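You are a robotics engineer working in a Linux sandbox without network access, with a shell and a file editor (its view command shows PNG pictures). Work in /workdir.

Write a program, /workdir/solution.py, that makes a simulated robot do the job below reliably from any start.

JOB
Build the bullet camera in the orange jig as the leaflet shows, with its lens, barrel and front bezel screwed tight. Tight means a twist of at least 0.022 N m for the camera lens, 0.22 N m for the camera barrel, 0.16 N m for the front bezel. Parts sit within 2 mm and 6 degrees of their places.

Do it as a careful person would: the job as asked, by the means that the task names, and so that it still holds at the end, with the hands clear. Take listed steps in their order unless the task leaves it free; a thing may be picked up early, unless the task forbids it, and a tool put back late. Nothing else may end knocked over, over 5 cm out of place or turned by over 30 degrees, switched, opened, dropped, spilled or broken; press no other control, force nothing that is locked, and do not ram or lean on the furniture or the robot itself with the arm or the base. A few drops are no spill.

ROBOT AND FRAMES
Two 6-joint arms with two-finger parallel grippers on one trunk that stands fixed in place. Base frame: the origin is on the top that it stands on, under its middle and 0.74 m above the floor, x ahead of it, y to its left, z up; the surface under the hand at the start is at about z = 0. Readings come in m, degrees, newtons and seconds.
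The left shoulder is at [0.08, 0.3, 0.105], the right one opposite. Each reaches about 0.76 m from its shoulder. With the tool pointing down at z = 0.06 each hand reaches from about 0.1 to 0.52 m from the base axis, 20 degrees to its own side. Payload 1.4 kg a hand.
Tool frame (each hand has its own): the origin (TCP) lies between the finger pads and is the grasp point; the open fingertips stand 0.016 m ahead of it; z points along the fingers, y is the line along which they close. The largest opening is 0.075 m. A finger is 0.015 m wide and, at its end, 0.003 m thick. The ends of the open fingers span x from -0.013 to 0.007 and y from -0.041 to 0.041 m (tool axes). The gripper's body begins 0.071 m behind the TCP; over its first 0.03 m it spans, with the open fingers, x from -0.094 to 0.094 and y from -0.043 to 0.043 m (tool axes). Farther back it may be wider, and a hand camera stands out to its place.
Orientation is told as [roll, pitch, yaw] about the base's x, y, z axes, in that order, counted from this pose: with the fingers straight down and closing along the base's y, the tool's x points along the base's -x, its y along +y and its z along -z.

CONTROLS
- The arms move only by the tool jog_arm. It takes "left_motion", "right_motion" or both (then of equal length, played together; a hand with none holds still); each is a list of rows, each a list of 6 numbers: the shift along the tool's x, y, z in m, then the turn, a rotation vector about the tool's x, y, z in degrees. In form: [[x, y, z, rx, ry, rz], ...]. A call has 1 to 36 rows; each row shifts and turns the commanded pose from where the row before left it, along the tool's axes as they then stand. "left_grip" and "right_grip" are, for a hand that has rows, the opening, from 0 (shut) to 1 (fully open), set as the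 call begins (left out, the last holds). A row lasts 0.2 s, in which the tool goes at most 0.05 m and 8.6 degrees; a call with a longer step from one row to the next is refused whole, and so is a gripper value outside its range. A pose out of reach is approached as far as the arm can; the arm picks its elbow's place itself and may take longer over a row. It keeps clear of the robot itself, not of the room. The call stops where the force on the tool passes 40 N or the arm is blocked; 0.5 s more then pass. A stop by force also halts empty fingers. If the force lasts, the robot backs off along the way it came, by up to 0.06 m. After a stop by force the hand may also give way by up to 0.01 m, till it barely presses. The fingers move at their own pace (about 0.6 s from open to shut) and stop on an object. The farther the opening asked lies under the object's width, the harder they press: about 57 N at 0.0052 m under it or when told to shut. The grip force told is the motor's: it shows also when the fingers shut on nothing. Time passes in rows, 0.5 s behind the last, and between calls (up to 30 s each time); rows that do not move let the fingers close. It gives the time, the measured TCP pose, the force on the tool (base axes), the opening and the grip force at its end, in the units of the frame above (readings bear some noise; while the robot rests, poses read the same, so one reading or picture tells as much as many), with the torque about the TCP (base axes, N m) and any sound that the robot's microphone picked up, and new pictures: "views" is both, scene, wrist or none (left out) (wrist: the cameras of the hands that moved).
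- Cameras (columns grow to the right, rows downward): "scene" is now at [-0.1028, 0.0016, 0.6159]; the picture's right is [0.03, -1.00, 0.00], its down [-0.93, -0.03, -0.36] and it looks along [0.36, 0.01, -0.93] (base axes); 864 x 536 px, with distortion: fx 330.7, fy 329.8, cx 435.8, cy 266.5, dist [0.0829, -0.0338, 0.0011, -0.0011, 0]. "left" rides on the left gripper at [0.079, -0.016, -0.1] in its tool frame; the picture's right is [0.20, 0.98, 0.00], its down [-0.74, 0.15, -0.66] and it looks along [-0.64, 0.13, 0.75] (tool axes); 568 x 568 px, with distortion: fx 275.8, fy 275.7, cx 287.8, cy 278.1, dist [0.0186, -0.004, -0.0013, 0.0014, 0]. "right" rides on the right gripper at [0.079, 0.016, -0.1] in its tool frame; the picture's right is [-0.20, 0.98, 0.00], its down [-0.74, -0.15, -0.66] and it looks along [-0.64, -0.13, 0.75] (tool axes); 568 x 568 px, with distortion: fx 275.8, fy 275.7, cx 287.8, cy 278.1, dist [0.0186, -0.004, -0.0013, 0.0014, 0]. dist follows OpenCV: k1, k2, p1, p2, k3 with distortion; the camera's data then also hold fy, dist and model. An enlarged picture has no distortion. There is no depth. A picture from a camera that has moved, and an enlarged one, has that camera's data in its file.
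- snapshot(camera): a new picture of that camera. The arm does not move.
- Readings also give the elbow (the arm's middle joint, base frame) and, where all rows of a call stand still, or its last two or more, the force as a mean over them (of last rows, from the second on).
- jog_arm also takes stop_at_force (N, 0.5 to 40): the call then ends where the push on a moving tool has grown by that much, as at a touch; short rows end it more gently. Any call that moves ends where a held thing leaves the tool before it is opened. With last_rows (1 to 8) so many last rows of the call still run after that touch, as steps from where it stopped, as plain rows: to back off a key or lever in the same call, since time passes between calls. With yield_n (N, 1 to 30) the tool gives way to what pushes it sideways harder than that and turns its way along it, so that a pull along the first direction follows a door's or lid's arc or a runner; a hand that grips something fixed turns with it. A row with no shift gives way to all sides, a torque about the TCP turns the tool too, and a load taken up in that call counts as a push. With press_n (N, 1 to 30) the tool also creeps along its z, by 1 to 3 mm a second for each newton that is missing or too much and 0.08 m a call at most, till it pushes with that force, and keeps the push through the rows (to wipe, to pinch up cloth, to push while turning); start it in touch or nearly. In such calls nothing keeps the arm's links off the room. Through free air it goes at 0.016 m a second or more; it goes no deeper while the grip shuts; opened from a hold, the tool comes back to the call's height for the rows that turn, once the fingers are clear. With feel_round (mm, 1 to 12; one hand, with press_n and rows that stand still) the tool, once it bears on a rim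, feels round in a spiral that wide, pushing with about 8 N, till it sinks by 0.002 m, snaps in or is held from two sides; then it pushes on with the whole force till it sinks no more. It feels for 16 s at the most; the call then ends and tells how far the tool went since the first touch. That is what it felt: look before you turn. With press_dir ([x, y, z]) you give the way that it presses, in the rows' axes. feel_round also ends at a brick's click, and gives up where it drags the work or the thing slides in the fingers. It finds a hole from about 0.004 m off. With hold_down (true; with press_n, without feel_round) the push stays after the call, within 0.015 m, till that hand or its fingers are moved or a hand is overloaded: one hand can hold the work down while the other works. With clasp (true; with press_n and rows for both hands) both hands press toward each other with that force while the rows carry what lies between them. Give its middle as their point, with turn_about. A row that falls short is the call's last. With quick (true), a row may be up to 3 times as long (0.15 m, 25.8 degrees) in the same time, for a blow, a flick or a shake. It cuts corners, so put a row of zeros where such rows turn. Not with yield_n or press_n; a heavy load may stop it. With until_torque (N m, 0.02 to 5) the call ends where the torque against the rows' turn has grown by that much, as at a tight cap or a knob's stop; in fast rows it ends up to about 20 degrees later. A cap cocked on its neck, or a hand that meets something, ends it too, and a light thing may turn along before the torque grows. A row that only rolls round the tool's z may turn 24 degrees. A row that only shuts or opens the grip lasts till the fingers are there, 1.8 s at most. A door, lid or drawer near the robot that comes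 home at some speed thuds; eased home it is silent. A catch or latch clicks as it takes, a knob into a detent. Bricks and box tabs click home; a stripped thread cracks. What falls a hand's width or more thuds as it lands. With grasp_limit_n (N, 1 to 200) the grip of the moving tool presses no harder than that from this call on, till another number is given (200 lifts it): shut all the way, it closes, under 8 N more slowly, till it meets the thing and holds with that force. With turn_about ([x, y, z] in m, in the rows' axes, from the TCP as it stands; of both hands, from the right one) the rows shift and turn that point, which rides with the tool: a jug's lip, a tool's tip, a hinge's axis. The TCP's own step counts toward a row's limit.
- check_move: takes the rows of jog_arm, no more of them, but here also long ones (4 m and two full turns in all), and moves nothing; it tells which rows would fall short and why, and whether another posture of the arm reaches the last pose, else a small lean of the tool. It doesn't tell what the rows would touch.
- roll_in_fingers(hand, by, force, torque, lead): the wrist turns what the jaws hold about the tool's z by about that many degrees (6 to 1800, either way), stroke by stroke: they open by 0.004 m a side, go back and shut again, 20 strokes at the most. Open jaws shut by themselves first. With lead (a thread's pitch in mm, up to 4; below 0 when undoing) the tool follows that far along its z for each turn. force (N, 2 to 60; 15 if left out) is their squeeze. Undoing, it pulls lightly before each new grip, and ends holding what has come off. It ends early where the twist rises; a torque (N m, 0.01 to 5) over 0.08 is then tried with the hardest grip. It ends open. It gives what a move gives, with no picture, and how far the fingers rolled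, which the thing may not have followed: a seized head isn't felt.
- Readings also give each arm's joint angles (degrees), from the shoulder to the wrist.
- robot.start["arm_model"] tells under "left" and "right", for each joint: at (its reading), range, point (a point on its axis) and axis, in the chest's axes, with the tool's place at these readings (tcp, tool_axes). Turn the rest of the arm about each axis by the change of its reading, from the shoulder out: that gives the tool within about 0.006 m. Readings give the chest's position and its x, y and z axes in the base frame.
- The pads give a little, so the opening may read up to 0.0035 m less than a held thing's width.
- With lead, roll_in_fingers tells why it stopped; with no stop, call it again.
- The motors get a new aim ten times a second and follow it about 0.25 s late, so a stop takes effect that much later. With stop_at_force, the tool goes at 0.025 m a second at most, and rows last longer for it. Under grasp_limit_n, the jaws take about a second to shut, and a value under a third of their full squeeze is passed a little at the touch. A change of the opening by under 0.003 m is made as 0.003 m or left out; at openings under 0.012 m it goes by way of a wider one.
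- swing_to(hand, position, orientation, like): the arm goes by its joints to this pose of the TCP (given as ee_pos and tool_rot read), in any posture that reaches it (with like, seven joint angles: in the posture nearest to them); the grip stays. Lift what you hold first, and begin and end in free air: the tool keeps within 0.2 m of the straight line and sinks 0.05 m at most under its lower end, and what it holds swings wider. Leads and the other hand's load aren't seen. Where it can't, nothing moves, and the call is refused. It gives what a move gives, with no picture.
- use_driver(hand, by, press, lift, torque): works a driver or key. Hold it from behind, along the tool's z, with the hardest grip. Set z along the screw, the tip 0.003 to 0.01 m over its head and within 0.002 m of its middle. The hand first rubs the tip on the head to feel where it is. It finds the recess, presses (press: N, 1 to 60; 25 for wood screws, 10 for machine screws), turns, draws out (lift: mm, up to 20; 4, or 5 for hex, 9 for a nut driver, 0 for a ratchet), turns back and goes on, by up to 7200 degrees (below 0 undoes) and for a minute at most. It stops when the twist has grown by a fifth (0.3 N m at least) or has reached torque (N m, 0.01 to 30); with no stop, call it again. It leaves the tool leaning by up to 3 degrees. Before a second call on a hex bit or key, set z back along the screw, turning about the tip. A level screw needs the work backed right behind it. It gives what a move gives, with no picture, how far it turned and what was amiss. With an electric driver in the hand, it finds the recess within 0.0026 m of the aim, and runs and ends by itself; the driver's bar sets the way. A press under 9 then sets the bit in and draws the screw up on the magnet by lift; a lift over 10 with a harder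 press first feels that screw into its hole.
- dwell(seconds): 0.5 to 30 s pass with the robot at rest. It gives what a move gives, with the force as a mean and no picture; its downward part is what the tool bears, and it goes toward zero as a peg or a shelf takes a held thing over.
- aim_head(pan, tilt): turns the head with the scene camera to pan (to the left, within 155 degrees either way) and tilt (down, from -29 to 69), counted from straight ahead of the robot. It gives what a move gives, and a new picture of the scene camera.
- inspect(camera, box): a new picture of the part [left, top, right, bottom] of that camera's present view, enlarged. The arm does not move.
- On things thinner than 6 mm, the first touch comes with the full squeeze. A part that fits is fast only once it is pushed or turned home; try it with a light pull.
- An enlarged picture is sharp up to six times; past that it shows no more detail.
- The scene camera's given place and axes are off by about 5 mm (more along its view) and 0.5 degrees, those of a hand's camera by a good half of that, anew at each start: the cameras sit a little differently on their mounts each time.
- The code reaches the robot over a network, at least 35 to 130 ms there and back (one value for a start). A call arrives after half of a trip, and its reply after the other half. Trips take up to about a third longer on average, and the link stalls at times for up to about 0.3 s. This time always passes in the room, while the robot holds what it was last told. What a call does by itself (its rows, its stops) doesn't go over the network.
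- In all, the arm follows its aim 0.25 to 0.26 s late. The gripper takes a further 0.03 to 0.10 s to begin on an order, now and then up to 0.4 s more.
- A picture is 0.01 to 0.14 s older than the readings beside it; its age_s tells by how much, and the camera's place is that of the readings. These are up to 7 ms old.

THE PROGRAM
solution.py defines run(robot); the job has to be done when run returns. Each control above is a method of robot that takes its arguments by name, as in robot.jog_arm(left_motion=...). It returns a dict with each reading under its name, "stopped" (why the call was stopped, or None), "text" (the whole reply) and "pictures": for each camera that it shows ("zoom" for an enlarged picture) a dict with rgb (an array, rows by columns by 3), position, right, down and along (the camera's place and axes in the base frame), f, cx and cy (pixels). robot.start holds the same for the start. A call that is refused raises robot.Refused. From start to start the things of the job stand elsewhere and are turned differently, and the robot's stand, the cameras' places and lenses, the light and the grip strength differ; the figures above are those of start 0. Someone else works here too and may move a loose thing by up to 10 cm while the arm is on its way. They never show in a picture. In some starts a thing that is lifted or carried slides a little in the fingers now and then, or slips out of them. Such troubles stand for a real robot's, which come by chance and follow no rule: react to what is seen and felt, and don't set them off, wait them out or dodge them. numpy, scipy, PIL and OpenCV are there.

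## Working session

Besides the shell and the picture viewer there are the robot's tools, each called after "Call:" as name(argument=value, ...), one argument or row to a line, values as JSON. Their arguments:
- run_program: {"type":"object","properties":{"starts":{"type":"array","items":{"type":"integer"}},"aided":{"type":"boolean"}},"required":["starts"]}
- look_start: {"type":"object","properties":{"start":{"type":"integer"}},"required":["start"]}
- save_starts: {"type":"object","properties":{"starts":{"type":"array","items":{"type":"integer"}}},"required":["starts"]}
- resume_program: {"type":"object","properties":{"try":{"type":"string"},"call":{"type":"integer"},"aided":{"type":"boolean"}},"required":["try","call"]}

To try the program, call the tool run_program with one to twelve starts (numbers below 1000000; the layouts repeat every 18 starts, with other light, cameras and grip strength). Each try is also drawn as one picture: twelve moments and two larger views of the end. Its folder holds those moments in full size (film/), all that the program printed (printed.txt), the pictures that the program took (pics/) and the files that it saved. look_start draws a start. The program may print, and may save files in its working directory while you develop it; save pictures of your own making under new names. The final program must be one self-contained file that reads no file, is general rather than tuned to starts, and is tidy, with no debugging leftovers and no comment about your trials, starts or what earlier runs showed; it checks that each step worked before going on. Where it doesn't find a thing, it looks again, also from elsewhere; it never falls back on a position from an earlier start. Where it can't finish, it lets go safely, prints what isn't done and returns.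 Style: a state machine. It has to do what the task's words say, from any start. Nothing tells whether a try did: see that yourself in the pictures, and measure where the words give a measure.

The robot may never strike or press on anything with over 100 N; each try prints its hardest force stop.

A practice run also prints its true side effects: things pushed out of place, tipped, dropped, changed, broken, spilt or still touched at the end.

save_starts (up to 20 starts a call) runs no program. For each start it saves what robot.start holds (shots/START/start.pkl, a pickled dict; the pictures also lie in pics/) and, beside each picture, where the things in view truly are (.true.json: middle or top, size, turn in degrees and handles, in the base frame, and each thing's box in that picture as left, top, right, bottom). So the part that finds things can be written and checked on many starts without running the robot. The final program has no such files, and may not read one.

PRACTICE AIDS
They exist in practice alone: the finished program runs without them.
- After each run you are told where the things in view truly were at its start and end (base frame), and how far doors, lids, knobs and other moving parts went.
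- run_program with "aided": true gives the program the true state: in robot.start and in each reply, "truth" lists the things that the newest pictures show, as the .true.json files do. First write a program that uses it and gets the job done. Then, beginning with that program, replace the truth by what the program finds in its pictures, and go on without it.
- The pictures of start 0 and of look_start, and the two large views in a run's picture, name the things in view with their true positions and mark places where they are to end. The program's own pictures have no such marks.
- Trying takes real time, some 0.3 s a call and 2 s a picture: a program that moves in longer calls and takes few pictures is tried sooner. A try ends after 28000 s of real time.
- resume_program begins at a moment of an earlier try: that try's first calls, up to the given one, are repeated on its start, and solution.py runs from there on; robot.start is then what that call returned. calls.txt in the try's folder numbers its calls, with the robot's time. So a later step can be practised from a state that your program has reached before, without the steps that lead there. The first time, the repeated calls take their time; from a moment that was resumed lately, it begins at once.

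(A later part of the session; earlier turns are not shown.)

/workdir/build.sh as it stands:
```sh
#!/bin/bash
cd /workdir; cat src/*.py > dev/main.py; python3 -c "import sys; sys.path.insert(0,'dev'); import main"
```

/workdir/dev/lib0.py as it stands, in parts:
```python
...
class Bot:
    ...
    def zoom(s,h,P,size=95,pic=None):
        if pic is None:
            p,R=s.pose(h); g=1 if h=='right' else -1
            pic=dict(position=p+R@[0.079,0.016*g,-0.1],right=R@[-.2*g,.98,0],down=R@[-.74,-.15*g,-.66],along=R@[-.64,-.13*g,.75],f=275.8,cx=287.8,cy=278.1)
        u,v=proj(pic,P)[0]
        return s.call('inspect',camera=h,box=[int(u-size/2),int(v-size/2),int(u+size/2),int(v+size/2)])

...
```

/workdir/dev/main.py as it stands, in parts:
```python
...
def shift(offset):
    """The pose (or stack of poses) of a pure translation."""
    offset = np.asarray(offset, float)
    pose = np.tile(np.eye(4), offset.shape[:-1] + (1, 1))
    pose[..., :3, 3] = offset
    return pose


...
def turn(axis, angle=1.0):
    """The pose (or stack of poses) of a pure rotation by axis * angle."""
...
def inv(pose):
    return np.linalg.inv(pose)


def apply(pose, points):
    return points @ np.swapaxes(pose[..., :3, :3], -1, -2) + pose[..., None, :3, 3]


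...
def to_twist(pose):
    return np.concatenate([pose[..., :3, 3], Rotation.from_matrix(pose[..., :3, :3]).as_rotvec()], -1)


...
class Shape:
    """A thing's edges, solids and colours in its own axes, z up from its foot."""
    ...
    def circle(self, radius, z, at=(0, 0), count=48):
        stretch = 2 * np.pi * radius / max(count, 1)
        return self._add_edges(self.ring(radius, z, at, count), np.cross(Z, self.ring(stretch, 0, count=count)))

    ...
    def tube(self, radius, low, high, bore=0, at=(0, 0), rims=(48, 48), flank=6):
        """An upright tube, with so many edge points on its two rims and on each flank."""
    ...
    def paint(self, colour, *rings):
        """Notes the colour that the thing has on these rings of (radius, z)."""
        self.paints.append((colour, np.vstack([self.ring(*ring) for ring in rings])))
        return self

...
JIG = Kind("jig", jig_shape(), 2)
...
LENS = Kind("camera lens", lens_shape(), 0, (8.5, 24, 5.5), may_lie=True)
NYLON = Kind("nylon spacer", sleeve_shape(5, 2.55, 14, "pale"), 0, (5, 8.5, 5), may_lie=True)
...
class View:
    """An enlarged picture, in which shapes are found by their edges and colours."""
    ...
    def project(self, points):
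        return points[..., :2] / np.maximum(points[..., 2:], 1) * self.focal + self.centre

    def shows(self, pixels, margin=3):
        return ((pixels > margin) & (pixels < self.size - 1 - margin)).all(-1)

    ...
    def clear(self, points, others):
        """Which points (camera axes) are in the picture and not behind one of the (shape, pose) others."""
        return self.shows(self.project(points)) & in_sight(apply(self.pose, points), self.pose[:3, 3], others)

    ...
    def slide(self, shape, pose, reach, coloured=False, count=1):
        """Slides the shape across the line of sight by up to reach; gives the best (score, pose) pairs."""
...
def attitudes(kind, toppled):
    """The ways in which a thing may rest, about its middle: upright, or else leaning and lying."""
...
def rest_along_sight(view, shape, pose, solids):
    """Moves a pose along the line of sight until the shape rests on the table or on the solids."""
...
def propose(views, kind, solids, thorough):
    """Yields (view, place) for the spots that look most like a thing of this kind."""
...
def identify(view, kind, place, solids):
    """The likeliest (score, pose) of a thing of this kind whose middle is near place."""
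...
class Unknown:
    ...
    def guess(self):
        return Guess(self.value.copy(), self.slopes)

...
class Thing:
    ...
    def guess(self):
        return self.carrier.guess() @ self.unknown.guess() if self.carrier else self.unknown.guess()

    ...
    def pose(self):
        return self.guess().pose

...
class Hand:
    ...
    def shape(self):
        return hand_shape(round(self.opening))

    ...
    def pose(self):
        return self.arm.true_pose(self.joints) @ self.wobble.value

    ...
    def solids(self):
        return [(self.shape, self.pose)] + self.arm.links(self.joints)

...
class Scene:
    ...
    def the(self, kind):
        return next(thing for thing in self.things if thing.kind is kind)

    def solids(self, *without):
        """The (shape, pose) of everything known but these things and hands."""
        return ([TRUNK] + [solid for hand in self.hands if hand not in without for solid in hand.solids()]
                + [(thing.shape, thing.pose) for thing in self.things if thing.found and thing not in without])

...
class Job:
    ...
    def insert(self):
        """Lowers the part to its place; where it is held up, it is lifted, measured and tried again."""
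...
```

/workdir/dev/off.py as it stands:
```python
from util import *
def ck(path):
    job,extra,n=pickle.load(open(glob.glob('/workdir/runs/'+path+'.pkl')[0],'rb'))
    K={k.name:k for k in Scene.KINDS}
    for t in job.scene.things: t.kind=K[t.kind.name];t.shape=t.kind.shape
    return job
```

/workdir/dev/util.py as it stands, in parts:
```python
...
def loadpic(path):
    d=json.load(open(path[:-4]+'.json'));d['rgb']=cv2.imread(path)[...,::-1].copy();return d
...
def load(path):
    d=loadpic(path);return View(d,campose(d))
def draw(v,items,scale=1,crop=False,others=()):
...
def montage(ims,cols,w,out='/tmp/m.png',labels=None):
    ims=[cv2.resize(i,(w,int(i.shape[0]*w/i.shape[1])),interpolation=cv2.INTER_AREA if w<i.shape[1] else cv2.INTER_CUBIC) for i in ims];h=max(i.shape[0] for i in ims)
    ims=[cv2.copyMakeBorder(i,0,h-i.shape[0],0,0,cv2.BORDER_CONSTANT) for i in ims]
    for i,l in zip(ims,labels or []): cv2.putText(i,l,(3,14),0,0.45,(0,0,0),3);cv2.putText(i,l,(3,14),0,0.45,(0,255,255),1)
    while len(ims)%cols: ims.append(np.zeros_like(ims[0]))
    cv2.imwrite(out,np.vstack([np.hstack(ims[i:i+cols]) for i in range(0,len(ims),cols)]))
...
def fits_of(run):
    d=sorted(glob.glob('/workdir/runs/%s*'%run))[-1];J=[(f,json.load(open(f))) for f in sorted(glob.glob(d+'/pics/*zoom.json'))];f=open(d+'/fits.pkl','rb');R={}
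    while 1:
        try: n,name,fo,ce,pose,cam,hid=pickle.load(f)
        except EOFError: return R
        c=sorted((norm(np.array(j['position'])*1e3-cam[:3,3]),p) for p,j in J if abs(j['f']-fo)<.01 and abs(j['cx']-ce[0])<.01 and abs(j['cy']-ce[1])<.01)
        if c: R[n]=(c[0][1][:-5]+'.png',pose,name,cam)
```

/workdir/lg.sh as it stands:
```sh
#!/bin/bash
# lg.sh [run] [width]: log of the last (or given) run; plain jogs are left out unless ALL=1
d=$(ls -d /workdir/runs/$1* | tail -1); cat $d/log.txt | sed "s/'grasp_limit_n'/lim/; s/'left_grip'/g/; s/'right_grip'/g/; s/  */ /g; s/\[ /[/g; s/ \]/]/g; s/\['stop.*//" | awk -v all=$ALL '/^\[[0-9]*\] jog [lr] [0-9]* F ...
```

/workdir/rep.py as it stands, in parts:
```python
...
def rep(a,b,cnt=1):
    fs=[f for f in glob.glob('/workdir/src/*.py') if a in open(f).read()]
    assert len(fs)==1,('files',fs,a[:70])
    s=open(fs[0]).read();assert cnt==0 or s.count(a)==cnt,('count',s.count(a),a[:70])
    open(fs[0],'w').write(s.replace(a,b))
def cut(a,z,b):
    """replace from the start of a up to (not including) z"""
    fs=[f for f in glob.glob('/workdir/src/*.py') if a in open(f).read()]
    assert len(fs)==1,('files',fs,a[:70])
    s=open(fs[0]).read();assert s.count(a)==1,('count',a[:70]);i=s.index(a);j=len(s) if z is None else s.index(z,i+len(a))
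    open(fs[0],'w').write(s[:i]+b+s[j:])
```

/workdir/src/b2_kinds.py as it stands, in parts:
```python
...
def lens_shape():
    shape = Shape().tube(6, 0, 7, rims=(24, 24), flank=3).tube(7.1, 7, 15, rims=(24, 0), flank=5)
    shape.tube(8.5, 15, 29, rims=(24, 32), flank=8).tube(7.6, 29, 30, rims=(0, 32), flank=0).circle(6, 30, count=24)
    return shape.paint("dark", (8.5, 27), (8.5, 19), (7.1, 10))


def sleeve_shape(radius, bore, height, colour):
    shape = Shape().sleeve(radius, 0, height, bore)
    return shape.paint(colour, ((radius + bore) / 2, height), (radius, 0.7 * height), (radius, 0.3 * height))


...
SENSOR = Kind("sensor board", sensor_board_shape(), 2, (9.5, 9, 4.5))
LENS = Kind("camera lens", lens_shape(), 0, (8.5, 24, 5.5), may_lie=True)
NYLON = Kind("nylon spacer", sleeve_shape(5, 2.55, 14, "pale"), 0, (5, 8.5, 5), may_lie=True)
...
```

View /tmp/m.png

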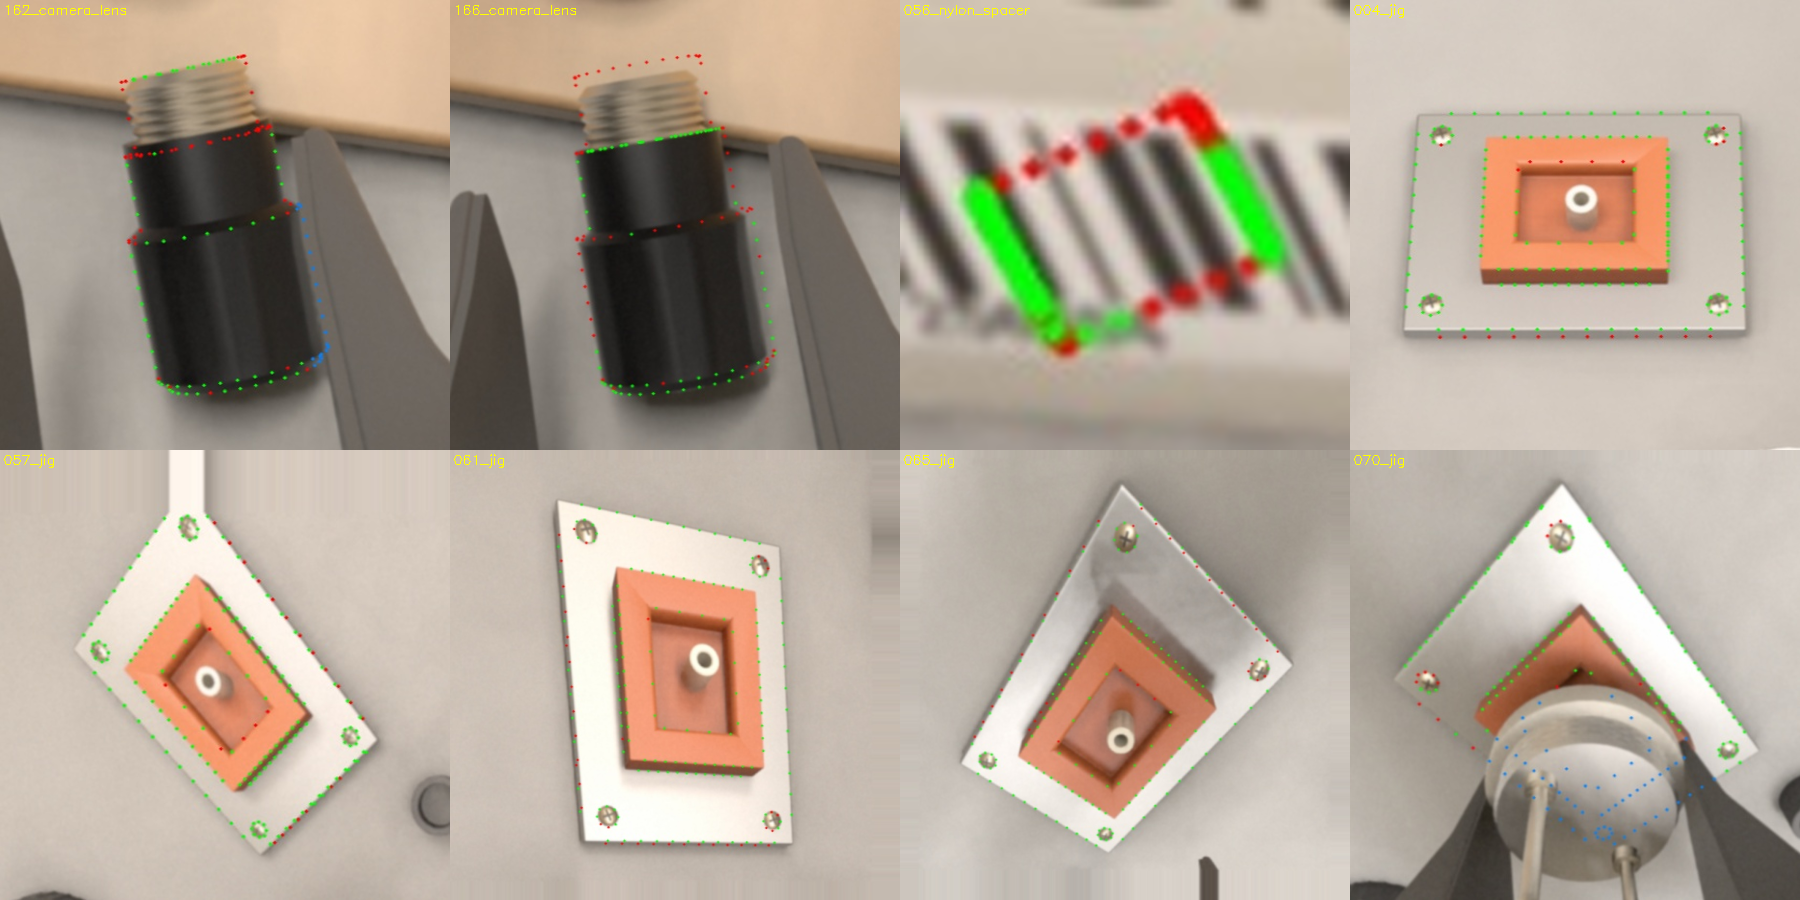

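```bash
cd /workdir && cat dev/dims.py; cat dev/tsearch.py; cat dev/refit.py; ls runs/037_start13/fit | grep "camera_lens" | grep -v id_ | tr '\n' ' '; ls runs/037_start5/fit | grep "camera_lens" | grep -v id_ | tr '\n' ' '
```

```text
import sys; sys.path.insert(0,'/workdir/dev')
from vis0 import *
from scipy.optimize import least_squares
from types import SimpleNamespace as NS
def m_cap(p):
    M=Model().tube(p.r,p.z1,p.z2).tube(p.rt,p.z2,p.z3).box(p.fx,p.fy,0,p.z1,top=False)
    for s in(-1,1): M.tube(p.rc,p.z3,p.z4,at=(s*p.d,0),n=16,ns=2).tube(p.rr,p.z4,68,at=(s*p.d,0),ns=14,top=False,bot=False)
    return M
def m_ring(p): return Model().tube(p.r,0,p.h,p.ri,n=64,ns=0)
def m_power(p):
    M=Model().tube(p.r,0,p.h,n=64,ns=0).box(p.bx,p.by,p.h,p.bz,at=(0,p.b0),n=6).box(p.cx,p.cy,p.h,p.cz,at=(0,p.c0),n=6).rect(p.ex,p.ey,p.cz,(0,p.c0),4)
    for s in(-1,1): M.circle(p.rh,p.h,(s*p.d,0),20)
    return M
def m_sensor(p):
    M=Model().tube(p.r,0,p.h,n=64,ns=0).tube(p.ro,p.h,p.z,p.ri,n=32)
    for s in(-1,1): M.circle(p.rh,p.h,(s*p.d,0),20).box(p.cx,p.cx,p.h,p.cz,(0,s*p.c0),4)
    return M
def m_diode(p):
    M=Model().tube(p.r,0,p.h,p.ri,n=48,ns=2)
    for s in(-1,1):
        M.circle(p.rh,p.h,(s*p.d,0),20)
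        for k in range(6):
            a=np.radians(90*s+(k-2.5)*p.da);M.tube(p.rl,p.h,p.zl,at=(p.dl*np.cos(a),p.dl*np.sin(a)),n=8,ns=1,top=False)
    return M
def m_tube(p): return Model().tube(p.r,0,p.h,p.ri,n=32)
def m_lens(p): return Model().tube(p.r,p.z2,p.h,n=32).tube(p.r1,p.z1,p.z2,n=32).tube(p.r0,0,p.z1,n=32,ns=3).circle(p.rg,p.h,n=32)
def m_barrel(p): return Model().tube(p.r,0,p.z1).tube(p.rn,p.z1,p.h,ns=2).circle(p.ri,p.h).circle(p.r,p.b0).circle(p.r,p.b1)
def m_bezel(p): return Model().tube(p.r,0,p.h).circle(p.ri,p.h,n=96)
def m_jig(p):
    M=Model().box(p.px,p.py,0,p.pz,n=16).box(p.bx,p.by,p.pz,p.bz,n=16).rect(p.ix,p.iy,p.bz,n=6)
    for i in(-1,1):
        for j in(-1,1): M.circle(p.rs,p.pz,(i*p.sx,j*p.sy),12).line((i*p.bx,j*p.by,p.pz),(i*p.bx,j*p.by,p.bz),3)
    return M
SPEC={'tail cap':(m_cap,dict(r=29,z1=10,z2=20,rt=25,z3=32,fx=18,fy=13,rc=3.8,z4=36,d=18,rr=2),['r']),
'sealing ring':(m_ring,dict(r=29,h=4,ri=25.5),['r']),
'power board':(m_power,dict(r=23,h=1.6,bx=7,by=8,bz=10,b0=-1,cx=6.5,cy=3.5,cz=11,c0=12,ex=5,ey=1.6,rh=2.6,d=18),['r']),
'sensor board':(m_sensor,dict(r=23,h=1.6,ro=9,z=14,ri=6.3,rh=2.6,d=18,cx=3.5,cz=2.6,c0=16),['r']),
'diode ring':(m_diode,dict(r=23,h=6,ri=10,rh=2.6,d=18,da=25,rl=2.7,zl=10,dl=18),['r']),
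'lens hood':(m_tube,dict(r=12.5,h=17,ri=9.3),['r']),
'brass spacer':(m_tube,dict(r=5,h=12,ri=2.6),['r']),
'nylon spacer':(m_tube,dict(r=5,h=14,ri=2.6),['r']),
'camera lens':(m_lens,dict(r=8.5,h=30,z2=17,r1=7.5,z1=7,r0=6,rg=6),['r','h']),
'camera barrel':(m_barrel,dict(r=29,h=65,z1=58,rn=26.5,ri=25,b0=47,b1=49.5),['r']),
'front bezel':(m_bezel,dict(r=30,h=14,ri=21.5),['h']),
'jig':(m_jig,dict(px=55,py=40,pz=6,bx=30,by=25,bz=16,ix=20,iy=15,rs=3.3,sx=46,sy=31),['px'])}
for n,d in {'tail cap':{'z1': 10, 'z2': 19.3, 'rt': 24, 'z3': 31.7, 'fx': 16.64, 'fy': 12.57, 'rc': 4, 'z4': 35.7, 'd': 17, 'rr': 2},'sealing ring':dict(h=3.5,ri=25.3),
'power board':{'h': 1.6, 'bx': 7, 'by': 7.6, 'bz': 10.3, 'b0': -0.6, 'cx': 7, 'cy': 2.9, 'cz': 10.7, 'c0': 12, 'ex': 5.5, 'ey': 1.25, 'rh': 2.5, 'd': 17},
'sensor board':{'h': 1.6, 'ro': 9.47, 'z': 13.4, 'ri': 6.35, 'rh': 2.52, 'd': 17.02, 'cx': 3.53, 'cz': 2.4, 'c0': 16},
'diode ring':{'h': 6.0, 'ri': 9.73, 'rh': 2.48, 'd': 17, 'da': 24, 'rl': 2.6, 'zl': 10.0, 'dl': 18},'lens hood':dict(h=16.5,ri=9.2),'nylon spacer':dict(h=13.8,ri=2.54),'brass spacer':dict(h=11.8,ri=2.54),
'camera lens':{'z2': 16, 'r1': 7.1, 'z1': 7,'rg': 6.5},'camera barrel':{'h': 64.73, 'z1': 57.89, 'rn': 26.07, 'ri': 24.59, 'b0': 45.74, 'b1': 48.7},'front bezel':dict(r=30,ri=22.2,h=13.6),
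'jig':{'py': 40.06, 'pz': 6, 'bx': 30.28, 'by': 24.09, 'bz': 18, 'ix': 19.14, 'iy': 14.89, 'rs': 3.71, 'sx': 46.54, 'sy': 31.22}}.items(): SPEC[n][1].update(d)
def model(n): return SPEC[n][0](NS(**SPEC[n][1]))
def fitdims(name,views,Ts,ws=(8,6,4,3,2,1.5,1.5),fixed=None):
    f,p,fx=SPEC[name];fixed=fixed or fx;keys=[k for k in p if k not in fixed];Ts=list(Ts);p0=dict(p)
    for w in ws:
        M=f(NS(**p));C=[]
        for v,T in zip(views,Ts):
            idx,P,uv,n=outline(v,M,T);k=inside(v,uv);ww=max(1.5,w*v.f/T[2,3]/10);d,st=search(v,uv[k],n[k],ww);C.append((idx[k],uv[k]+d[:,None]*n[k],n[k],np.sqrt(st)/ww*2))
        def res(x):
            M=f(NS(**{**p,**dict(zip(keys,x))}));out=[(x[:len(keys)]-[p0[k] for k in keys])*.3]
            for i,(v,T,(idx,g,n,st)) in enumerate(zip(views,Ts,C)):
                y=x[len(keys)+6*i:][:6];T=T@pose(y[:3],rv(y[3:]/30));P,_=M.edges(inv(T)[:3,3]);out+=[((g-v.proj(app(T,P[idx])))*n).sum(1)*st,y*.1]
            return np.concatenate(out)
        x=least_squares(res,np.r_[[p[k] for k in keys],np.zeros(6*len(views))],loss='cauchy',max_nfev=8).x
        p.update({k:round(float(a),2) for k,a in zip(keys,x)})
        for i in range(len(Ts)): y=x[len(keys)+6*i:][:6];Ts[i]=Ts[i]@pose(y[:3],rv(y[3:]/30))
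    return Ts
def truthT(t): return pose([t['centre'][0]*1e3,t['centre'][1]*1e3,t['foot_top_z'][0]*1e3],rz(t['yaw']))
if __name__=='__main__':
    TR=json.load(open('shots/10/pics/000_scene.true.json'))['things'][:13]+[dict(name='jig',centre=[.27,.075],foot_top_z=[0],yaw=-90,size=[.06])]
    f5=sorted(glob.glob('runs/005_start10/pics/*zoom.png'));f4=sorted(glob.glob('runs/004_start10/pics/*zoom.png'))
    use={0:[f4[0],f5[17]],1:[f4[7],f5[22]],2:[f4[9],f5[23]],3:[f4[5],f5[19]],4:[f4[8],f5[21]],5:[f4[10],f5[24]],7:[f4[3]],10:[f4[2]],11:[f4[1],f5[18]],12:[f4[6],f5[20]],13:[f4[4],f5[25]]}
    ims=[]
    for i,fs in use.items():
        t=TR[i];n=t['name'];views=[load(f) for f in [f5[i]]+fs]
        for rep in range(2):
            R=[locate(v,model(n),truthT(t),size=t['size'][0]*1e3) for v in views]
            Ts=fitdims(n,views,[r['T'] for r in R])
        print(n,[round(float(r['score']),2) for r in R],SPEC[n][1])
        ims+=[draw(v,[(model(n),T)],crop=True) for v,T in zip(views[1:],Ts[1:])]
    montage(ims,5,320)
from util import *
from itertools import islice
cv2.setNumThreads(1)
def search(V,kind,solids,top=False): return sorted([r for r in[identify(v,kind,p,solids) for v,p in islice(propose(V,kind,solids,top),4)] if r[0]],key=lambda h:-h[0])
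ims=[];lab=[]
for k in map(int,sys.argv[1:]):
    tr=json.load(open(f'shots/{k}/pics/000_scene.true.json'))['things']
    for l in pickle.load(open(f'runs/010_start{k}/log.pkl','rb')): tr+=l[2].get('truth',[])
    for c in('left','right'): tr+=json.load(open(f'shots/{k}/pics/000_{c}.true.json'))['things']
    d=loadpic(sorted(glob.glob(f'runs/010_start{k}/pics/*scene.png'))[-1]);K=np.array([[d['f'],0,d['cx']],[0,d['fy'],d['cy']],[0,0,1]]);d['rgb']=cv2.undistort(d['rgb'],K,np.array(d['dist']));ov=View(d,campose(d))
    V=[load(f) for f in sorted(glob.glob(f'runs/010_start{k}/pics/*zoom.png'))[-6:]];solids=[TRUNK]+[l for h,g in(('left',1),('right',-1)) for K in[Kinematics(ARM_FEET[h])] for T in [shift([120,540*g,150])@turn(Z,75*g*DEG)@turn(Y,np.pi)] for l in K.links(K.read_joints(T))+[(hand_shape(45),T)]];out=[];t0=time.time()
    for kind in(LEAFLET,JIG,RIBBED_BOARD,PEG_BOARD,BARREL,CAP,BEZEL,RING,POWER,DIODES,SENSOR,HOOD,LENS,BRASS,BRASS,NYLON,NYLON):
        t=time.time();F=search(V if kind.grip else [ov],kind,solids);top=''
        if kind.grip and(not F or F[0][0]<.5): F=sorted(F+search(V,kind,solids,True),key=lambda h:-h[0]);top='T'
        if not F: out.append(kind.name+' NONE');continue
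        C=np.array([t['centre'] for t in tr if t['name'].replace(' parts','')==kind.name]).reshape(-1,3)*1e3;mid=lambda T:apply(T,kind.shape.middle)[0]
        if not len(C): C=mid(F[0][1])[None]
        e=np.array([norm((C-mid(T))[:,:2]).min() for s,T in F]);S=np.array([s for s,T in F]);good=e<30
        out.append('%s%s %.0f/%.0f%s'%(kind.name.replace('camera ','')[:3],top,100*max(S[good],default=0),100*max(S[~good],default=0),'' if good[0] else ' !!!')+(' t%.0f'%(tilt_of(F[0][1])/DEG) if tilt_of(F[0][1])>5*DEG else ''))
        for m in(good,~good):
            if m.any() and(S[m][0]<.7 if m is good else S[m][0]>.5):
                T=F[m.argmax()][1];v=min(V,key=lambda v:(abs(v.project(apply(inv(v.pose),T[:3,3]))-v.size/2)/v.size).max()) if kind.grip else ov
                ims.append(draw(v,[(kind.shape,inv(v.pose)@T)],4 if kind.shape.radius<25 else 2,True,solids));lab.append('%d %s %.2f %s'%(k,kind.name,S[m][0],m is good))
        solids.append((kind.shape,F[0][1]))
    print(k,'%.0fs'%(time.time()-t0),' '.join(out),flush=True)
montage(ims[:32],8,220,'/tmp/m%s.png'%sys.argv[1],lab)
"""refit.py KIND 'expr or function name' 'free literals' runs... : fits the numeric literals of a shape to the pictures of runs"""
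from util import *
import re,inspect
kind=getattr(main,sys.argv[1]);src=sys.argv[2];free=sys.argv[3].split()
if hasattr(main,src): code=inspect.getsource(getattr(main,src))+'\nS=%s()'%src
else: code=src if 'S=' in src else 'S='+src
def make(p):
    c=re.sub(r'(?<![\w.])\d+\.?\d*',lambda m:repr(float(p[free.index(m.group())])) if m.group() in free else m.group(),code);g=dict(vars(main));exec(c,g);return g['S']
def raw(S,eye):
    h=S.hides;S.hides=lambda P,e:np.zeros(len(P),bool);r=S.outline(eye);S.hides=h;return r
D=[]
for run in sys.argv[4:]:
  for d in sorted(glob.glob('/workdir/runs/%s*'%run)):
    if not os.path.exists(d+'/fits.pkl'): continue
    J=[(f,json.load(open(f))) for f in sorted(glob.glob(d+'/pics/*zoom.json'))];f=open(d+'/fits.pkl','rb');k=0
    while 1:
        try: n,name,fo,ce,pose,cam,hid=pickle.load(f)
        except EOFError: break
        if name!=kind.name or pose[2,3]>float(os.environ.get('FAR',400)): continue
        c=[(norm(np.array(j['position'])*1e3-cam[:3,3]),p) for p,j in J if abs(j['f']-fo)<.01 and abs(j['cx']-ce[0])<.01 and abs(j['cy']-ce[1])<.01]
        if len(c)==1: D.append([c[0][1][:-5]+'.png',pose,hid])
N=int(os.environ.get('N',24));D=[D[i] for i in np.unique(np.linspace(0,len(D)-1,N).astype(int))]
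for d in D:
    v=d[0]=load(d[0]);hid=d[2]
    def clear(P,o,v=v,H=apply(d[1],hid)): return v.shows(v.project(P))&(norm(v.project(P)[:,None]-v.project(H)).min(1)>2.*v.focal/P[:,2] if len(H) else True)
    v.clear=clear
p=np.array(free,float);p0=p.copy()
for it in range(7):
    S=make(p);SS=[make(p+.01*e) for e in np.eye(len(p))];A=np.eye(len(p))*1.;b=(p0-p)*1.;sc=[]
    for d in D:
        v=d[0];f=v.match(S,d[1],spread(1,1,1,1));T=d[1]=f.pose;sc.append(f.score);eye=inv(T)[:3,3]
        if f.score<.4: continue
        P,St=raw(S,eye);ok=~S.hides(P,eye)&v.clear(apply(T,P),0);P,St=P[ok],St[ok];uv=v.project(apply(T,P));n=unit(v.project(apply(T,P+.1*St))-uv)[:,::-1]*[1,-1]
        w=max(1.5,[.7,.6,.5,.4,.3,.25,.25][it]*v.focal/T[2,3]);R=int(3*w);e,st=[a[:,R] for a in v._edges_across(uv,n,R,w)]
        Jp=np.array([((v.project(apply(T@from_twist(1e-4*t),P))-uv)*n).sum(1)/1e-4 for t in np.eye(6)]).T
        Jd=np.array([((v.project(apply(T,raw(s,eye)[0][ok]))-uv)*n).sum(1)/.01 for s in SS]).T
        Jx=np.c_[Jp,Jd];W=st/(1+(e/w)**2)**2/w**2*4;H=Jx.T@(W[:,None]*Jx);g=Jx.T@(W*e);K=H[6:,:6]@inv(H[:6,:6]+inv(spread(1,1,1,1)))
        A+=H[6:,6:]-K@H[:6,6:];b+=g[6:]-K@g[:6]
    if it in(0,6): print(len(D),'score %.3f'%np.median(sc),np.sort(sc).round(2)[::max(1,len(sc)//10)])
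    if it<6: p+=np.linalg.solve(A,b)*1.3
print('  '.join('%s->%.2f(%.2f)'%t for t in zip(free,p,np.sqrt(np.diag(inv(A))))))
o=np.argsort(sc);o=[i for i in o if sc[i]>.4];montage([draw(D[i][0],[(S,D[i][1])],1,True) for i in np.array(o)[np.unique(np.linspace(0,len(o)-1,3).astype(int))]],3,600,'/tmp/r_%s.png'%sys.argv[1])
031_camera_lens.jpg 162_camera_lens.jpg 166_camera_lens.jpg 167_camera_lens.jpg 171_camera_lens.jpg 172_camera_lens.jpg 176_camera_lens.jpg 177_camera_lens.jpg 181_camera_lens.jpg 182_camera_lens.jpg 186_camera_lens.jpg 187_camera_lens.jpg 191_camera_lens.jpg 192_camera_lens.jpg 196_camera_lens.jpg 197_camera_lens.jpg 201_camera_lens.jpg 202_camera_lens.jpg 206_camera_lens.jpg 207_camera_lens.jpg 211_camera_lens.jpg 026_camera_lens.jpg 153_camera_lens.jpg 154_camera_lens.jpg 155_camera_lens.jpg 157_camera_lens.jpg 159_camera_lens.jpg 161_camera_lens.jpg 163_camera_lens.jpg 165_camera_lens.jpg 167_camera_lens.jpg 169_camera_lens.jpg 171_camera_lens.jpg 173_camera_lens.jpg 210_camera_lens.jpg 213_camera_lens.jpg 216_camera_lens.jpg 219_camera_lens.jpg 222_camera_lens.jpg 225_camera_lens.jpg 230_camera_lens.jpg 233_camera_lens.jpg 236_camera_lens.jpg 239_camera_lens.jpg 242_camera_lens.jpg 245_camera_lens.jpg 
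```

```bash
cd /workdir/dev && cat > /tmp/l.py <<'EOT'
import sys; sys.path.insert(0,'/workdir/dev')
from util import *
R=fits_of('037_start13');R5=fits_of('037_start5')
ims=[]
for RR,n in((R,166),(R5,155),(R5,161)):
    v=load(RR[n][0]);T=RR[n][1];c=v.project(apply(T,LENS.shape.middle))[0];s=v.focal/apply(T,LENS.shape.middle)[0,2]
    ax=v.project(apply(T,np.array([[0,0,0],[0,0,30.]])));a=np.degrees(np.arctan2(*(ax[1]-ax[0])[::-1]))
    M=cv2.getRotationMatrix2D(tuple(c),a+90,20/s);M[:,2]+=np.array([280,400])-c
    ims.append(cv2.warpAffine((255*(np.clip(v.image[...,::-1],0,255)/255)**.5).astype(np.uint8),M,(560,800),flags=cv2.INTER_CUBIC));print(n,inv(T)[:3,3])
montage(ims,3,560)
EOT
python3 /tmp/l.py
```

```text
166 [ 16.51 153.72   6.95]
155 [-69.88 -32.64 133.03]
161 [ 108.97 -208.23    7.17]
```

View /tmp/m.png

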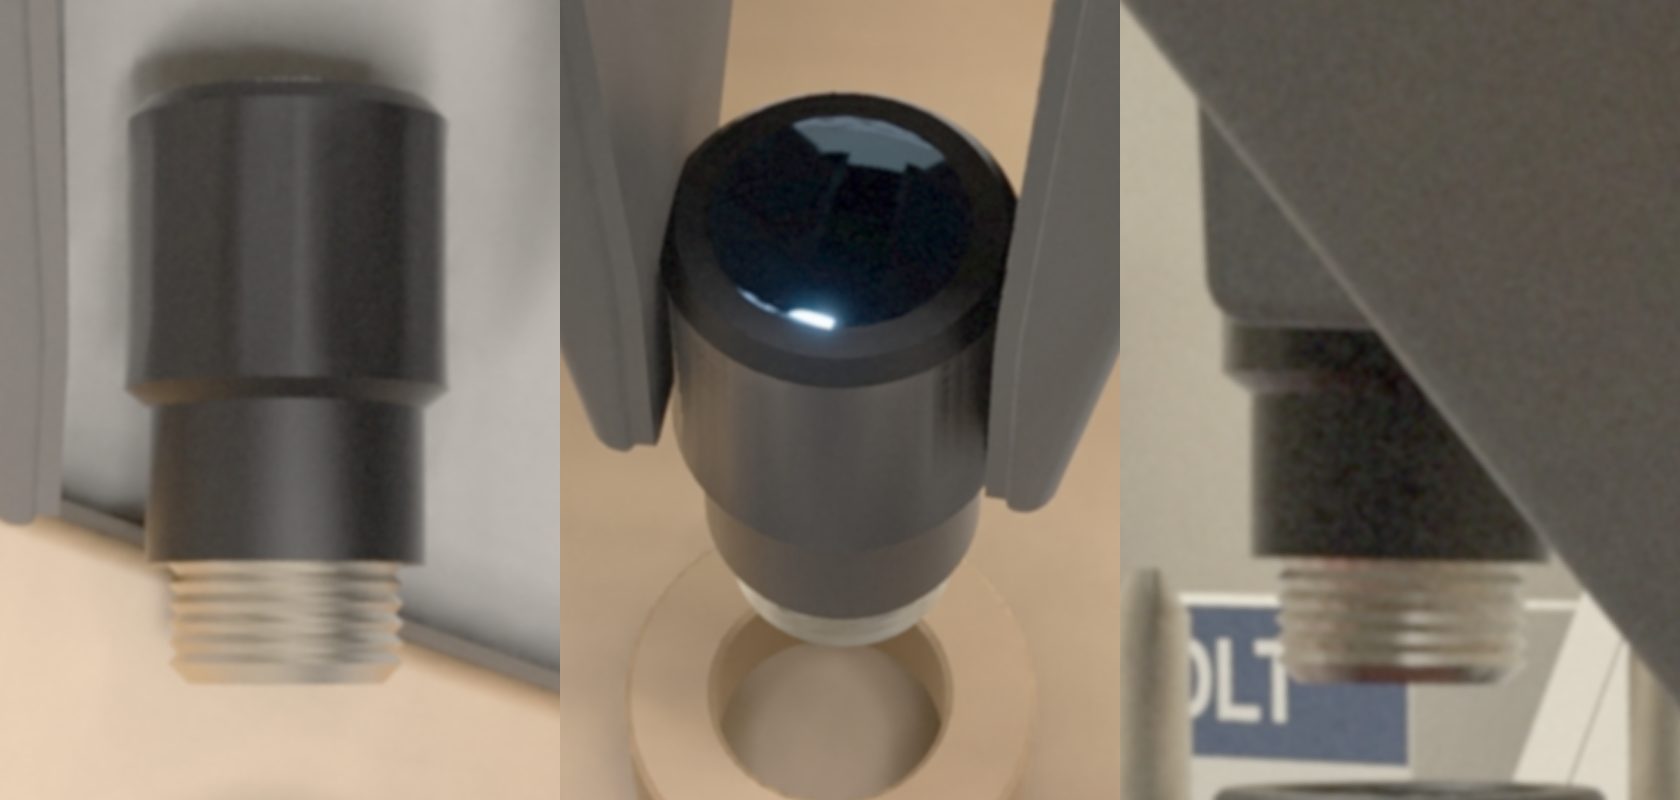

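```bash
cd /workdir && cat rep.py && cat > /tmp/e1.py <<'EOT'
import sys; sys.path.insert(0,'/workdir')
from rep import *
cut('    shape = Shape().tube(6, 0, 7, rims=(24, 24), flank=3)','def sleeve_shape','''    shape = Shape().tube(5.3, 0, 0.8, rims=(24, 0), flank=0).tube(5.7, 0.8, 6, rims=(0, 0), flank=1)
    shape.tube(7, 6, 15, rims=(32, 0), flank=6).tube(8.1, 15, 29, rims=(16, 32), flank=10)
    shape.tube(7.3, 29, 30, rims=(0, 32), flank=0).circle(6.1, 30, count=24)
    return shape.paint("dark", (8.1, 27), (8.1, 19), (7, 10))


''')
rep('(8.5, 24, 5.5), may_lie','(8.1, 24, 5.5), may_lie')
EOT
python3 /tmp/e1.py; grep -n -A8 "^def lens_shape" src/b2_kinds.py; ./build.sh; cd dev; N=40 python3 refit.py LENS lens_shape '5.3 5.7 6 7 15 8.1 29 7.3 6.1' 037_start5 036_start1 037_start13 2>&1 | tail -4
```

```text
import glob
def rep(a,b,cnt=1):
    fs=[f for f in glob.glob('/workdir/src/*.py') if a in open(f).read()]
    assert len(fs)==1,('files',fs,a[:70])
    s=open(fs[0]).read();assert cnt==0 or s.count(a)==cnt,('count',s.count(a),a[:70])
    open(fs[0],'w').write(s.replace(a,b))
def cut(a,z,b):
    """replace from the start of a up to (not including) z"""
    fs=[f for f in glob.glob('/workdir/src/*.py') if a in open(f).read()]
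    assert len(fs)==1,('files',fs,a[:70])
    s=open(fs[0]).read();assert s.count(a)==1,('count',a[:70]);i=s.index(a);j=len(s) if z is None else s.index(z,i+len(a))
    open(fs[0],'w').write(s[:i]+b+s[j:])
79:def lens_shape():
80-    shape = Shape().tube(5.3, 0, 0.8, rims=(24, 0), flank=0).tube(5.7, 0.8, 6, rims=(0, 0), flank=1)
81-    shape.tube(7, 6, 15, rims=(32, 0), flank=6).tube(8.1, 15, 29, rims=(16, 32), flank=10)
82-    shape.tube(7.3, 29, 30, rims=(0, 32), flank=0).circle(6.1, 30, count=24)
83-    return shape.paint("dark", (8.1, 27), (8.1, 19), (7, 10))
84-
85-
86-def sleeve_shape(radius, bore, height, colour):
87-    shape = Shape().sleeve(radius, 0, height, bore)
                                  ~~~~~~~~~~~^^^^^^^^^^^^^^^^^
    num = operator.index(num)
TypeError: 'float' object cannot be interpreted as an integer
```

```bash
cd /workdir && sed -i 's/rims=(32, 0), flank=6).tube(8.1/rims=(32, 0), flank=5).tube(8.1/' src/b2_kinds.py; ./build.sh; cd dev; N=40 python3 refit.py LENS lens_shape '5.3 5.7 6 7 15 8.1 29 7.3 6.1' 037_start5 036_start1 037_start13 2>&1 | tail -4
```

```text
40 score 0.689 [0.45 0.52 0.55 0.58 0.65 0.69 0.72 0.73 0.75 0.79]
40 score 0.784 [0.5  0.66 0.73 0.74 0.77 0.78 0.85 0.86 0.89 0.92]
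5.3->5.04(0.05)  5.7->5.86(0.05)  6->6.02(0.01)  7->7.04(0.01)  15->15.01(0.02)  8.1->8.29(0.01)  29->28.98(0.01)  7.3->7.43(0.01)  6.1->5.91(0.01)
```

```bash
cd /workdir && cat > /tmp/e2.py <<'EOT'
import sys; sys.path.insert(0,'/workdir')
from rep import *
cut('    shape = Shape().tube(5.3, 0, 0.8','def sleeve_shape','''    shape = Shape().tube(5.05, 0, 0.8, rims=(24, 0), flank=0).tube(5.85, 0.8, 6, rims=(0, 0), flank=1)
    shape.tube(7.03, 6, 15, rims=(32, 0), flank=5).tube(8.27, 15, 29, rims=(16, 32), flank=10)
    shape.tube(7.43, 29, 30, rims=(0, 32), flank=0).circle(5.9, 30, count=24)
    return shape.paint("dark", (8.3, 27), (8.3, 19), (7.05, 10))


''')
rep('(8.1, 24, 5.5), may_lie','(8.3, 24, 5.5), may_lie')
EOT
python3 /tmp/e2.py; ./build.sh; cat > /tmp/d.py <<'EOT'
import sys; sys.path.insert(0,'/workdir/dev')
from off import *
j=ck('037_start7/ck/49');s=j.scene
fs=sorted(glob.glob('/workdir/runs/037_start7/pics/*zoom.png'))[:6]
V=[View(loadpic(f),s.head.camera.guess().pose) for f in fs]
th=s.things[-1];solids=s.solids(th);shape=NYLON.shape
P0=s.the(JIG).pose[:3,3]+[3,0,17]
ims=[]
for v in V:
    q=apply(inv(v.pose),P0)[0]
    if v.shows(v.project(q)):
        for z in (7,17):
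            r=v.slide(shape,inv(v.pose)@shift([*P0[:2],z])@attitudes(NYLON,False)[0],60,True,8);print([(round(float(a),2),(v.pose@p)[:2,3].round().tolist()) for a,p in r])
        r=v.slide(shape,inv(v.pose)@shift(P0)@attitudes(NYLON,False)[0],10,True,1);print(r[0][0],v.focal/q[2]);ims.append(draw(v,[(shape,r[0][1])],12,True))
        print(identify(v,NYLON,P0,solids)[0],identify(v,NYLON,P0+[5,0,-10],solids)[0])
print([p.round().tolist() for v,p in islice(propose(V,NYLON,solids,False),14)])
montage(ims,2,400)
EOT
python3 /tmp/d.py
```

```text
[(0.68, [230.0, 24.0]), (0.48, [200.0, -21.0]), (0.46, [201.0, 74.0]), (0.37, [247.0, -21.0]), (0.36, [249.0, 70.0]), (0.21, [195.0, -26.0]), (0.2, [208.0, -1.0]), (0.19, [208.0, 54.0])]
[(0.67, [226.0, 24.0]), (0.47, [197.0, -21.0]), (0.46, [197.0, 73.0]), (0.38, [244.0, 69.0]), (0.38, [243.0, -21.0]), (0.22, [192.0, -25.0]), (0.19, [204.0, -1.0]), (0.19, [205.0, 53.0])]
0.6662039 1.6181074476874184
0.7424735029428942 0.8665672576716283
[(0.62, [230.0, 24.0]), (0.36, [247.0, -21.0]), (0.35, [248.0, 70.0]), (0.17, [251.0, 61.0]), (0.16, [251.0, 73.0]), (0.16, [241.0, -24.0]), (0.15, [244.0, 51.0]), (0.14, [242.0, 74.0])]
[(0.62, [226.0, 23.0]), (0.35, [242.0, -20.0]), (0.34, [244.0, 69.0]), (0.29, [244.0, -20.0]), (0.17, [247.0, 61.0]), (0.16, [237.0, -24.0]), (0.16, [247.0, 72.0]), (0.15, [240.0, 51.0])]
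0.62053174 1.9802946282065828
0.7227971671367556 0.855546467220346
[[225.0, 24.0, 16.0], [94.0, -178.0, 18.0], [148.0, -100.0, 19.0], [192.0, -20.0, 7.0], [193.0, 71.0, 7.0], [480.0, -192.0, 21.0], [254.0, 70.0, 7.0], [32.0, -208.0, 7.0], [37.0, 204.0, 7.0], [253.0, -21.0, 7.0], [588.0, 367.0, 7.0], [76.0, 204.0, 7.0], [71.0, -210.0, 7.0], [37.0, 245.0, 7.0]]
```

View /tmp/m.png

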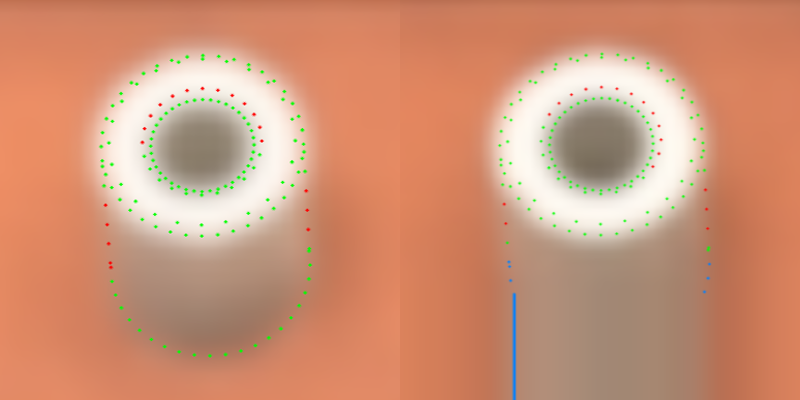

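```bash
cd /workdir && ./lg.sh 037_start7 150 | sed -n '2,44p' | grep "see\|jig"; cat >> /tmp/d.py <<'EOT'
V=[load(f) for f in fs];print(to_twist(inv(V[0].pose)@s.head.camera.guess().pose)/U)
print([p.round().tolist() for v,p in islice(propose(V,NYLON,solids,False),6)])
EOT
python3 /tmp/d.py | tail -2
```

```text
[10] see s leaflet ok s0.98 v1.00 m1.0 [0.5 -2.2 3.9] [573. -84.7 0.] t0.0 y-89.2 #2
[11] id jig [226. 31. 9.] 0.78 [231.2 29.1 -8.] t0.7 y90.0 #3
[11] see s jig ok s0.79 v1.00 m2.3 [-0.4 0.9 9.] [224.7 29.7 -0.] t0.0 y90.0 #4
[12] see s ribbed board ok s0.73 v1.00 m1.3 [0.6 -0.1 -1.6] [288.8 250.5 0.] t0.0 y-97.3 #6
[13] see s peg board ok s0.79 v1.00 m2.5 [2.4 0.7 8.] [228.8 -163.4 -0.] t0.0 y-93.9 #8
[16] see s camera barrel ok s0.82 v1.00 m0.5 [-0.8 -0.2 -2.8] [330.4 -230. 0.5] t0.8 y0.0 #12
[17] see s tail cap ok s0.82 v0.54 m0.6 [-0.2 -1.1 -3.1] [109.5 -37.1 0.6] t0.5 y127.6 #14
[18] see s sealing ring ok s0.88 v1.00 m0.5 [1.7 0.2 -4.4] [335.7 289.1 15.4] t0.4 y-0.0 #16
[19] see s power board ok s0.74 v1.00 m0.3 [0.9 -0.2 -2.9] [241.2 212.3 15.2] t0.5 y-97.3 #18
[20] see s diode ring ok s0.88 v0.99 m0.2 [0.4 0. -1.5] [324.7 201.4 15.1] t0.4 y82.7 #20
[21] see s sensor board ok s0.76 v1.00 m0.6 [1.6 -1. -4.6] [136.4 238.7 0.4] t0.7 y101.4 #22
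[22] see s front bezel ok s0.80 v1.00 m0.3 [-0. -0.2 0.5] [386.6 47.7 -0.2] t1.2 y-0.0 #24
[23] see s lens hood ok s0.84 v1.00 m0.4 [0.5 -0.2 -2.5] [179.7 122.1 0.1] t1.2 y-0.0 #26
[25] see s camera lens ok s0.72 v1.00 m0.5 [2. 1.1 6.2] [176.7 -214.2 6.8] t88.6 y-92.0 #29
[26] see s brass spacer ok s0.82 v1.00 m0.4 [-1.2 -1.4 -7.3] [153.4 -101.7 0.1] t0.8 y0.0 #31
[37] see s brass spacer ok s0.83 v1.00 m0.6 [4.1 3.8 14.2] [98.5 -181.1 -0.2] t0.5 y-0.0 #43
[-2.65 -2.46 -3.29 -0.1   0.6   0.64]
[[280.0, -296.0, 9.0], [224.0, 28.0, 16.0], [148.0, -97.0, 19.0], [97.0, -176.0, 18.0], [191.0, -17.0, 7.0], [191.0, 74.0, 7.0]]
```

```bash
cd /workdir && cat > /tmp/d2.py <<'EOT'
import sys; sys.path.insert(0,'/workdir/dev')
from off import *
j=ck('037_start7/ck/49');s=j.scene
fs=sorted(glob.glob('/workdir/runs/037_start7/pics/*zoom.png'))[:6]
v=load(fs[1]);shape=NYLON.shape;print(s.the(JIG).pose[:3,3])
for dx in range(-8,9,2):
    solids=[(JIG.shape,shift([224.7+dx,29.7,0])@turn(Z,np.pi/2))]
    p=rest_along_sight(v,shape,shift([229,29,0]),solids)
    print(dx,p[:3,3],v.clear(apply(inv(v.pose)@p,shape.skin),solids).mean())
EOT
python3 /tmp/d2.py
```

```text
[226.81  25.4   -0.  ]
-8 [226.44  28.77   5.  ] 0.425
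-6 [228.49  28.95   1.  ] 0.175
-4 [229.  29.   0.] 0.225
-2 [229.  29.   0.] 0.25
0 [229.  29.   0.] 0.25
2 [224.39  28.58   9.  ] 0.75
4 [225.41  28.67   7.  ] 0.75
6 [226.44  28.77   5.  ] 0.5
8 [229.  29.   0.] 0.25
```

```bash
cd /workdir && ALL=1 ./lg.sh 037_start7 150 | sed -n '/^\[25[4-7]\]/p;/^\[27[2-9]\]/p'; ./lg.sh 037_start15 150 | grep -i "barrel" | head
```

```text
[254] jog l 5 F [-2.0, 8.0, 3.3] [0.02, -0.13, -0.06] w56.8 26.6 t 323.6 
[254] SAY Setback: the tail cap does not go on.
[254] == recover 0 tail cap l 700s [228. 40. 55.] t34 y92.0
[255] jog l 2 {lim: 30, g: 0.0} F [-2.4, 8.6, 4.3] [0.01, -0.11, -0.04] w56.8 26.9 t 324.6 
[255] == lift 0 tail cap l 702s [228. 40. 55.] t34 y92.0
[256] jog l 5 F [-0.1, 1.2, -0.8] [0.1, -0.05, -0.01] w56.8 26.5 t 326.2 
[257] see l tail cap NO s0.37 v0.95 m6.1 [2.1 -4.8 7.4] [224.3 8. 30.6] t4.3 y-90.2 #147
[257] SAY Setback: the tail cap is not in the fingers as it should be.
[257] == recover 0 tail cap l 706s [227. 27. 65.] t38 y93.0
[272] id tail cap [369. -121. 39.] 0.74 [365.6 -127.3 1.9] t0.2 y39.4 #151
[272] see l tail cap ok s0.74 v0.95 m0.6 [0.4 0.4 -2.1] [365.5 -127.5 1.] t0.2 y39.4 #152
[272] SAY Setback: the tail cap had to be set aside.
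[272] == recover 0 tail cap l 744s [368. -123. 39.] t0 y40.0
[273] jog l 2 {lim: 200, g: 0.88} F [1.0, -2.4, 0.3] [0.02, 0.03, -0.01] w65.8 0.1 t 356.6 
[274] jog l 8 F [2.0, -4.4, 1.2] [0.03, 0.04, -0.03] w65.8 0.0 t 358.8 
[274] == choose 0 tail cap l 746s [368. -123. 39.] t0 y40.0
[274] == approach 0 tail cap r 746s [368. -123. 39.] t0 y40.0
[274] plan tail cap 1.0 0.7s ('right', 'lean 0', '[33. 29. 90. 58. 2. -7.]', '[68. 32. 83. 62. 2. -21.]')
[275] jog l 33 F [0.5, 3.2, 2.5] [0.01, -0.07, -0.05] w65.8 0.0 t 366.9 
[276] jog r 20 F [-1.0, -1.3, -2.0] [0.02, -0.02, -0.02] w66.6 0.0 t 371.4 
[277] jog r 2 {lim: 200, g: 0.88} F [-1.8, -0.1, -0.9] [0.03, 0.01, -0.02] w66.6 0.0 t 372.5 
[278] see r tail cap ok s0.73 v1.00 m1.7 [-3.4 0.7 -2.3] [366.6 -130.7 1.2] t0.3 y39.5 #153
[278] == grasp 0 tail cap r 756s [368. -123. 39.] t0 y40.0
[279] jog r 4 F [1.6, 2.1, 0.2] [-0.03, -0.01, 0.01] w66.6 0.1 t 374.3 
[279] settled [9.7 7.2 -6.5] [8.7 5. -15.9] 0.15
[279] SAY Setback: the right hand met something.
[279] == recover 0 tail cap r 757s [368. -123. 39.] t0 y40.0
[14] id camera barrel [390. -31. 32.] 0.30 [390.2 -28.2 1.8] t3.3 y-0.0 #9
[15] id camera barrel [456. -320. 32.] 0.44 [456. -322.9 -3.9] t1.1 y0.0 #10
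[16] id camera barrel [423. -144. 32.] 0.25 [442.5 -149. -1.] t12.7 y-90.5 #11
[17] id camera barrel [393. -21. 42.] 0.31 [381.1 -29.8 11.3] t3.5 y0.0 #12
[18] id camera barrel [456. -320. 32.] 0.43 [454.5 -321.8 -0.4] t0.1 y0.0 #13
[19] id camera barrel [444. -22. 29.] 0.18 [476.3 -31.4 28.] t90.6 y-90.8 #14
[20] id camera barrel [424. -148. 39.] 0.28 [445.4 -144.5 11.] t26.4 y-90.3 #15
[21] id camera barrel [251. -54. 56.] 0.52 [252.5 -81.6 41.9] t91.1 y179.2 #16
[22] id camera barrel [541. -133. 53.] 0.42 [547.7 -99.4 49.2] t84.8 y-9.9 #17
[23] id camera barrel [366. 182. 44.] 0.19 [393.9 201.3 43.2] t88.5 y-64.4 #18
```

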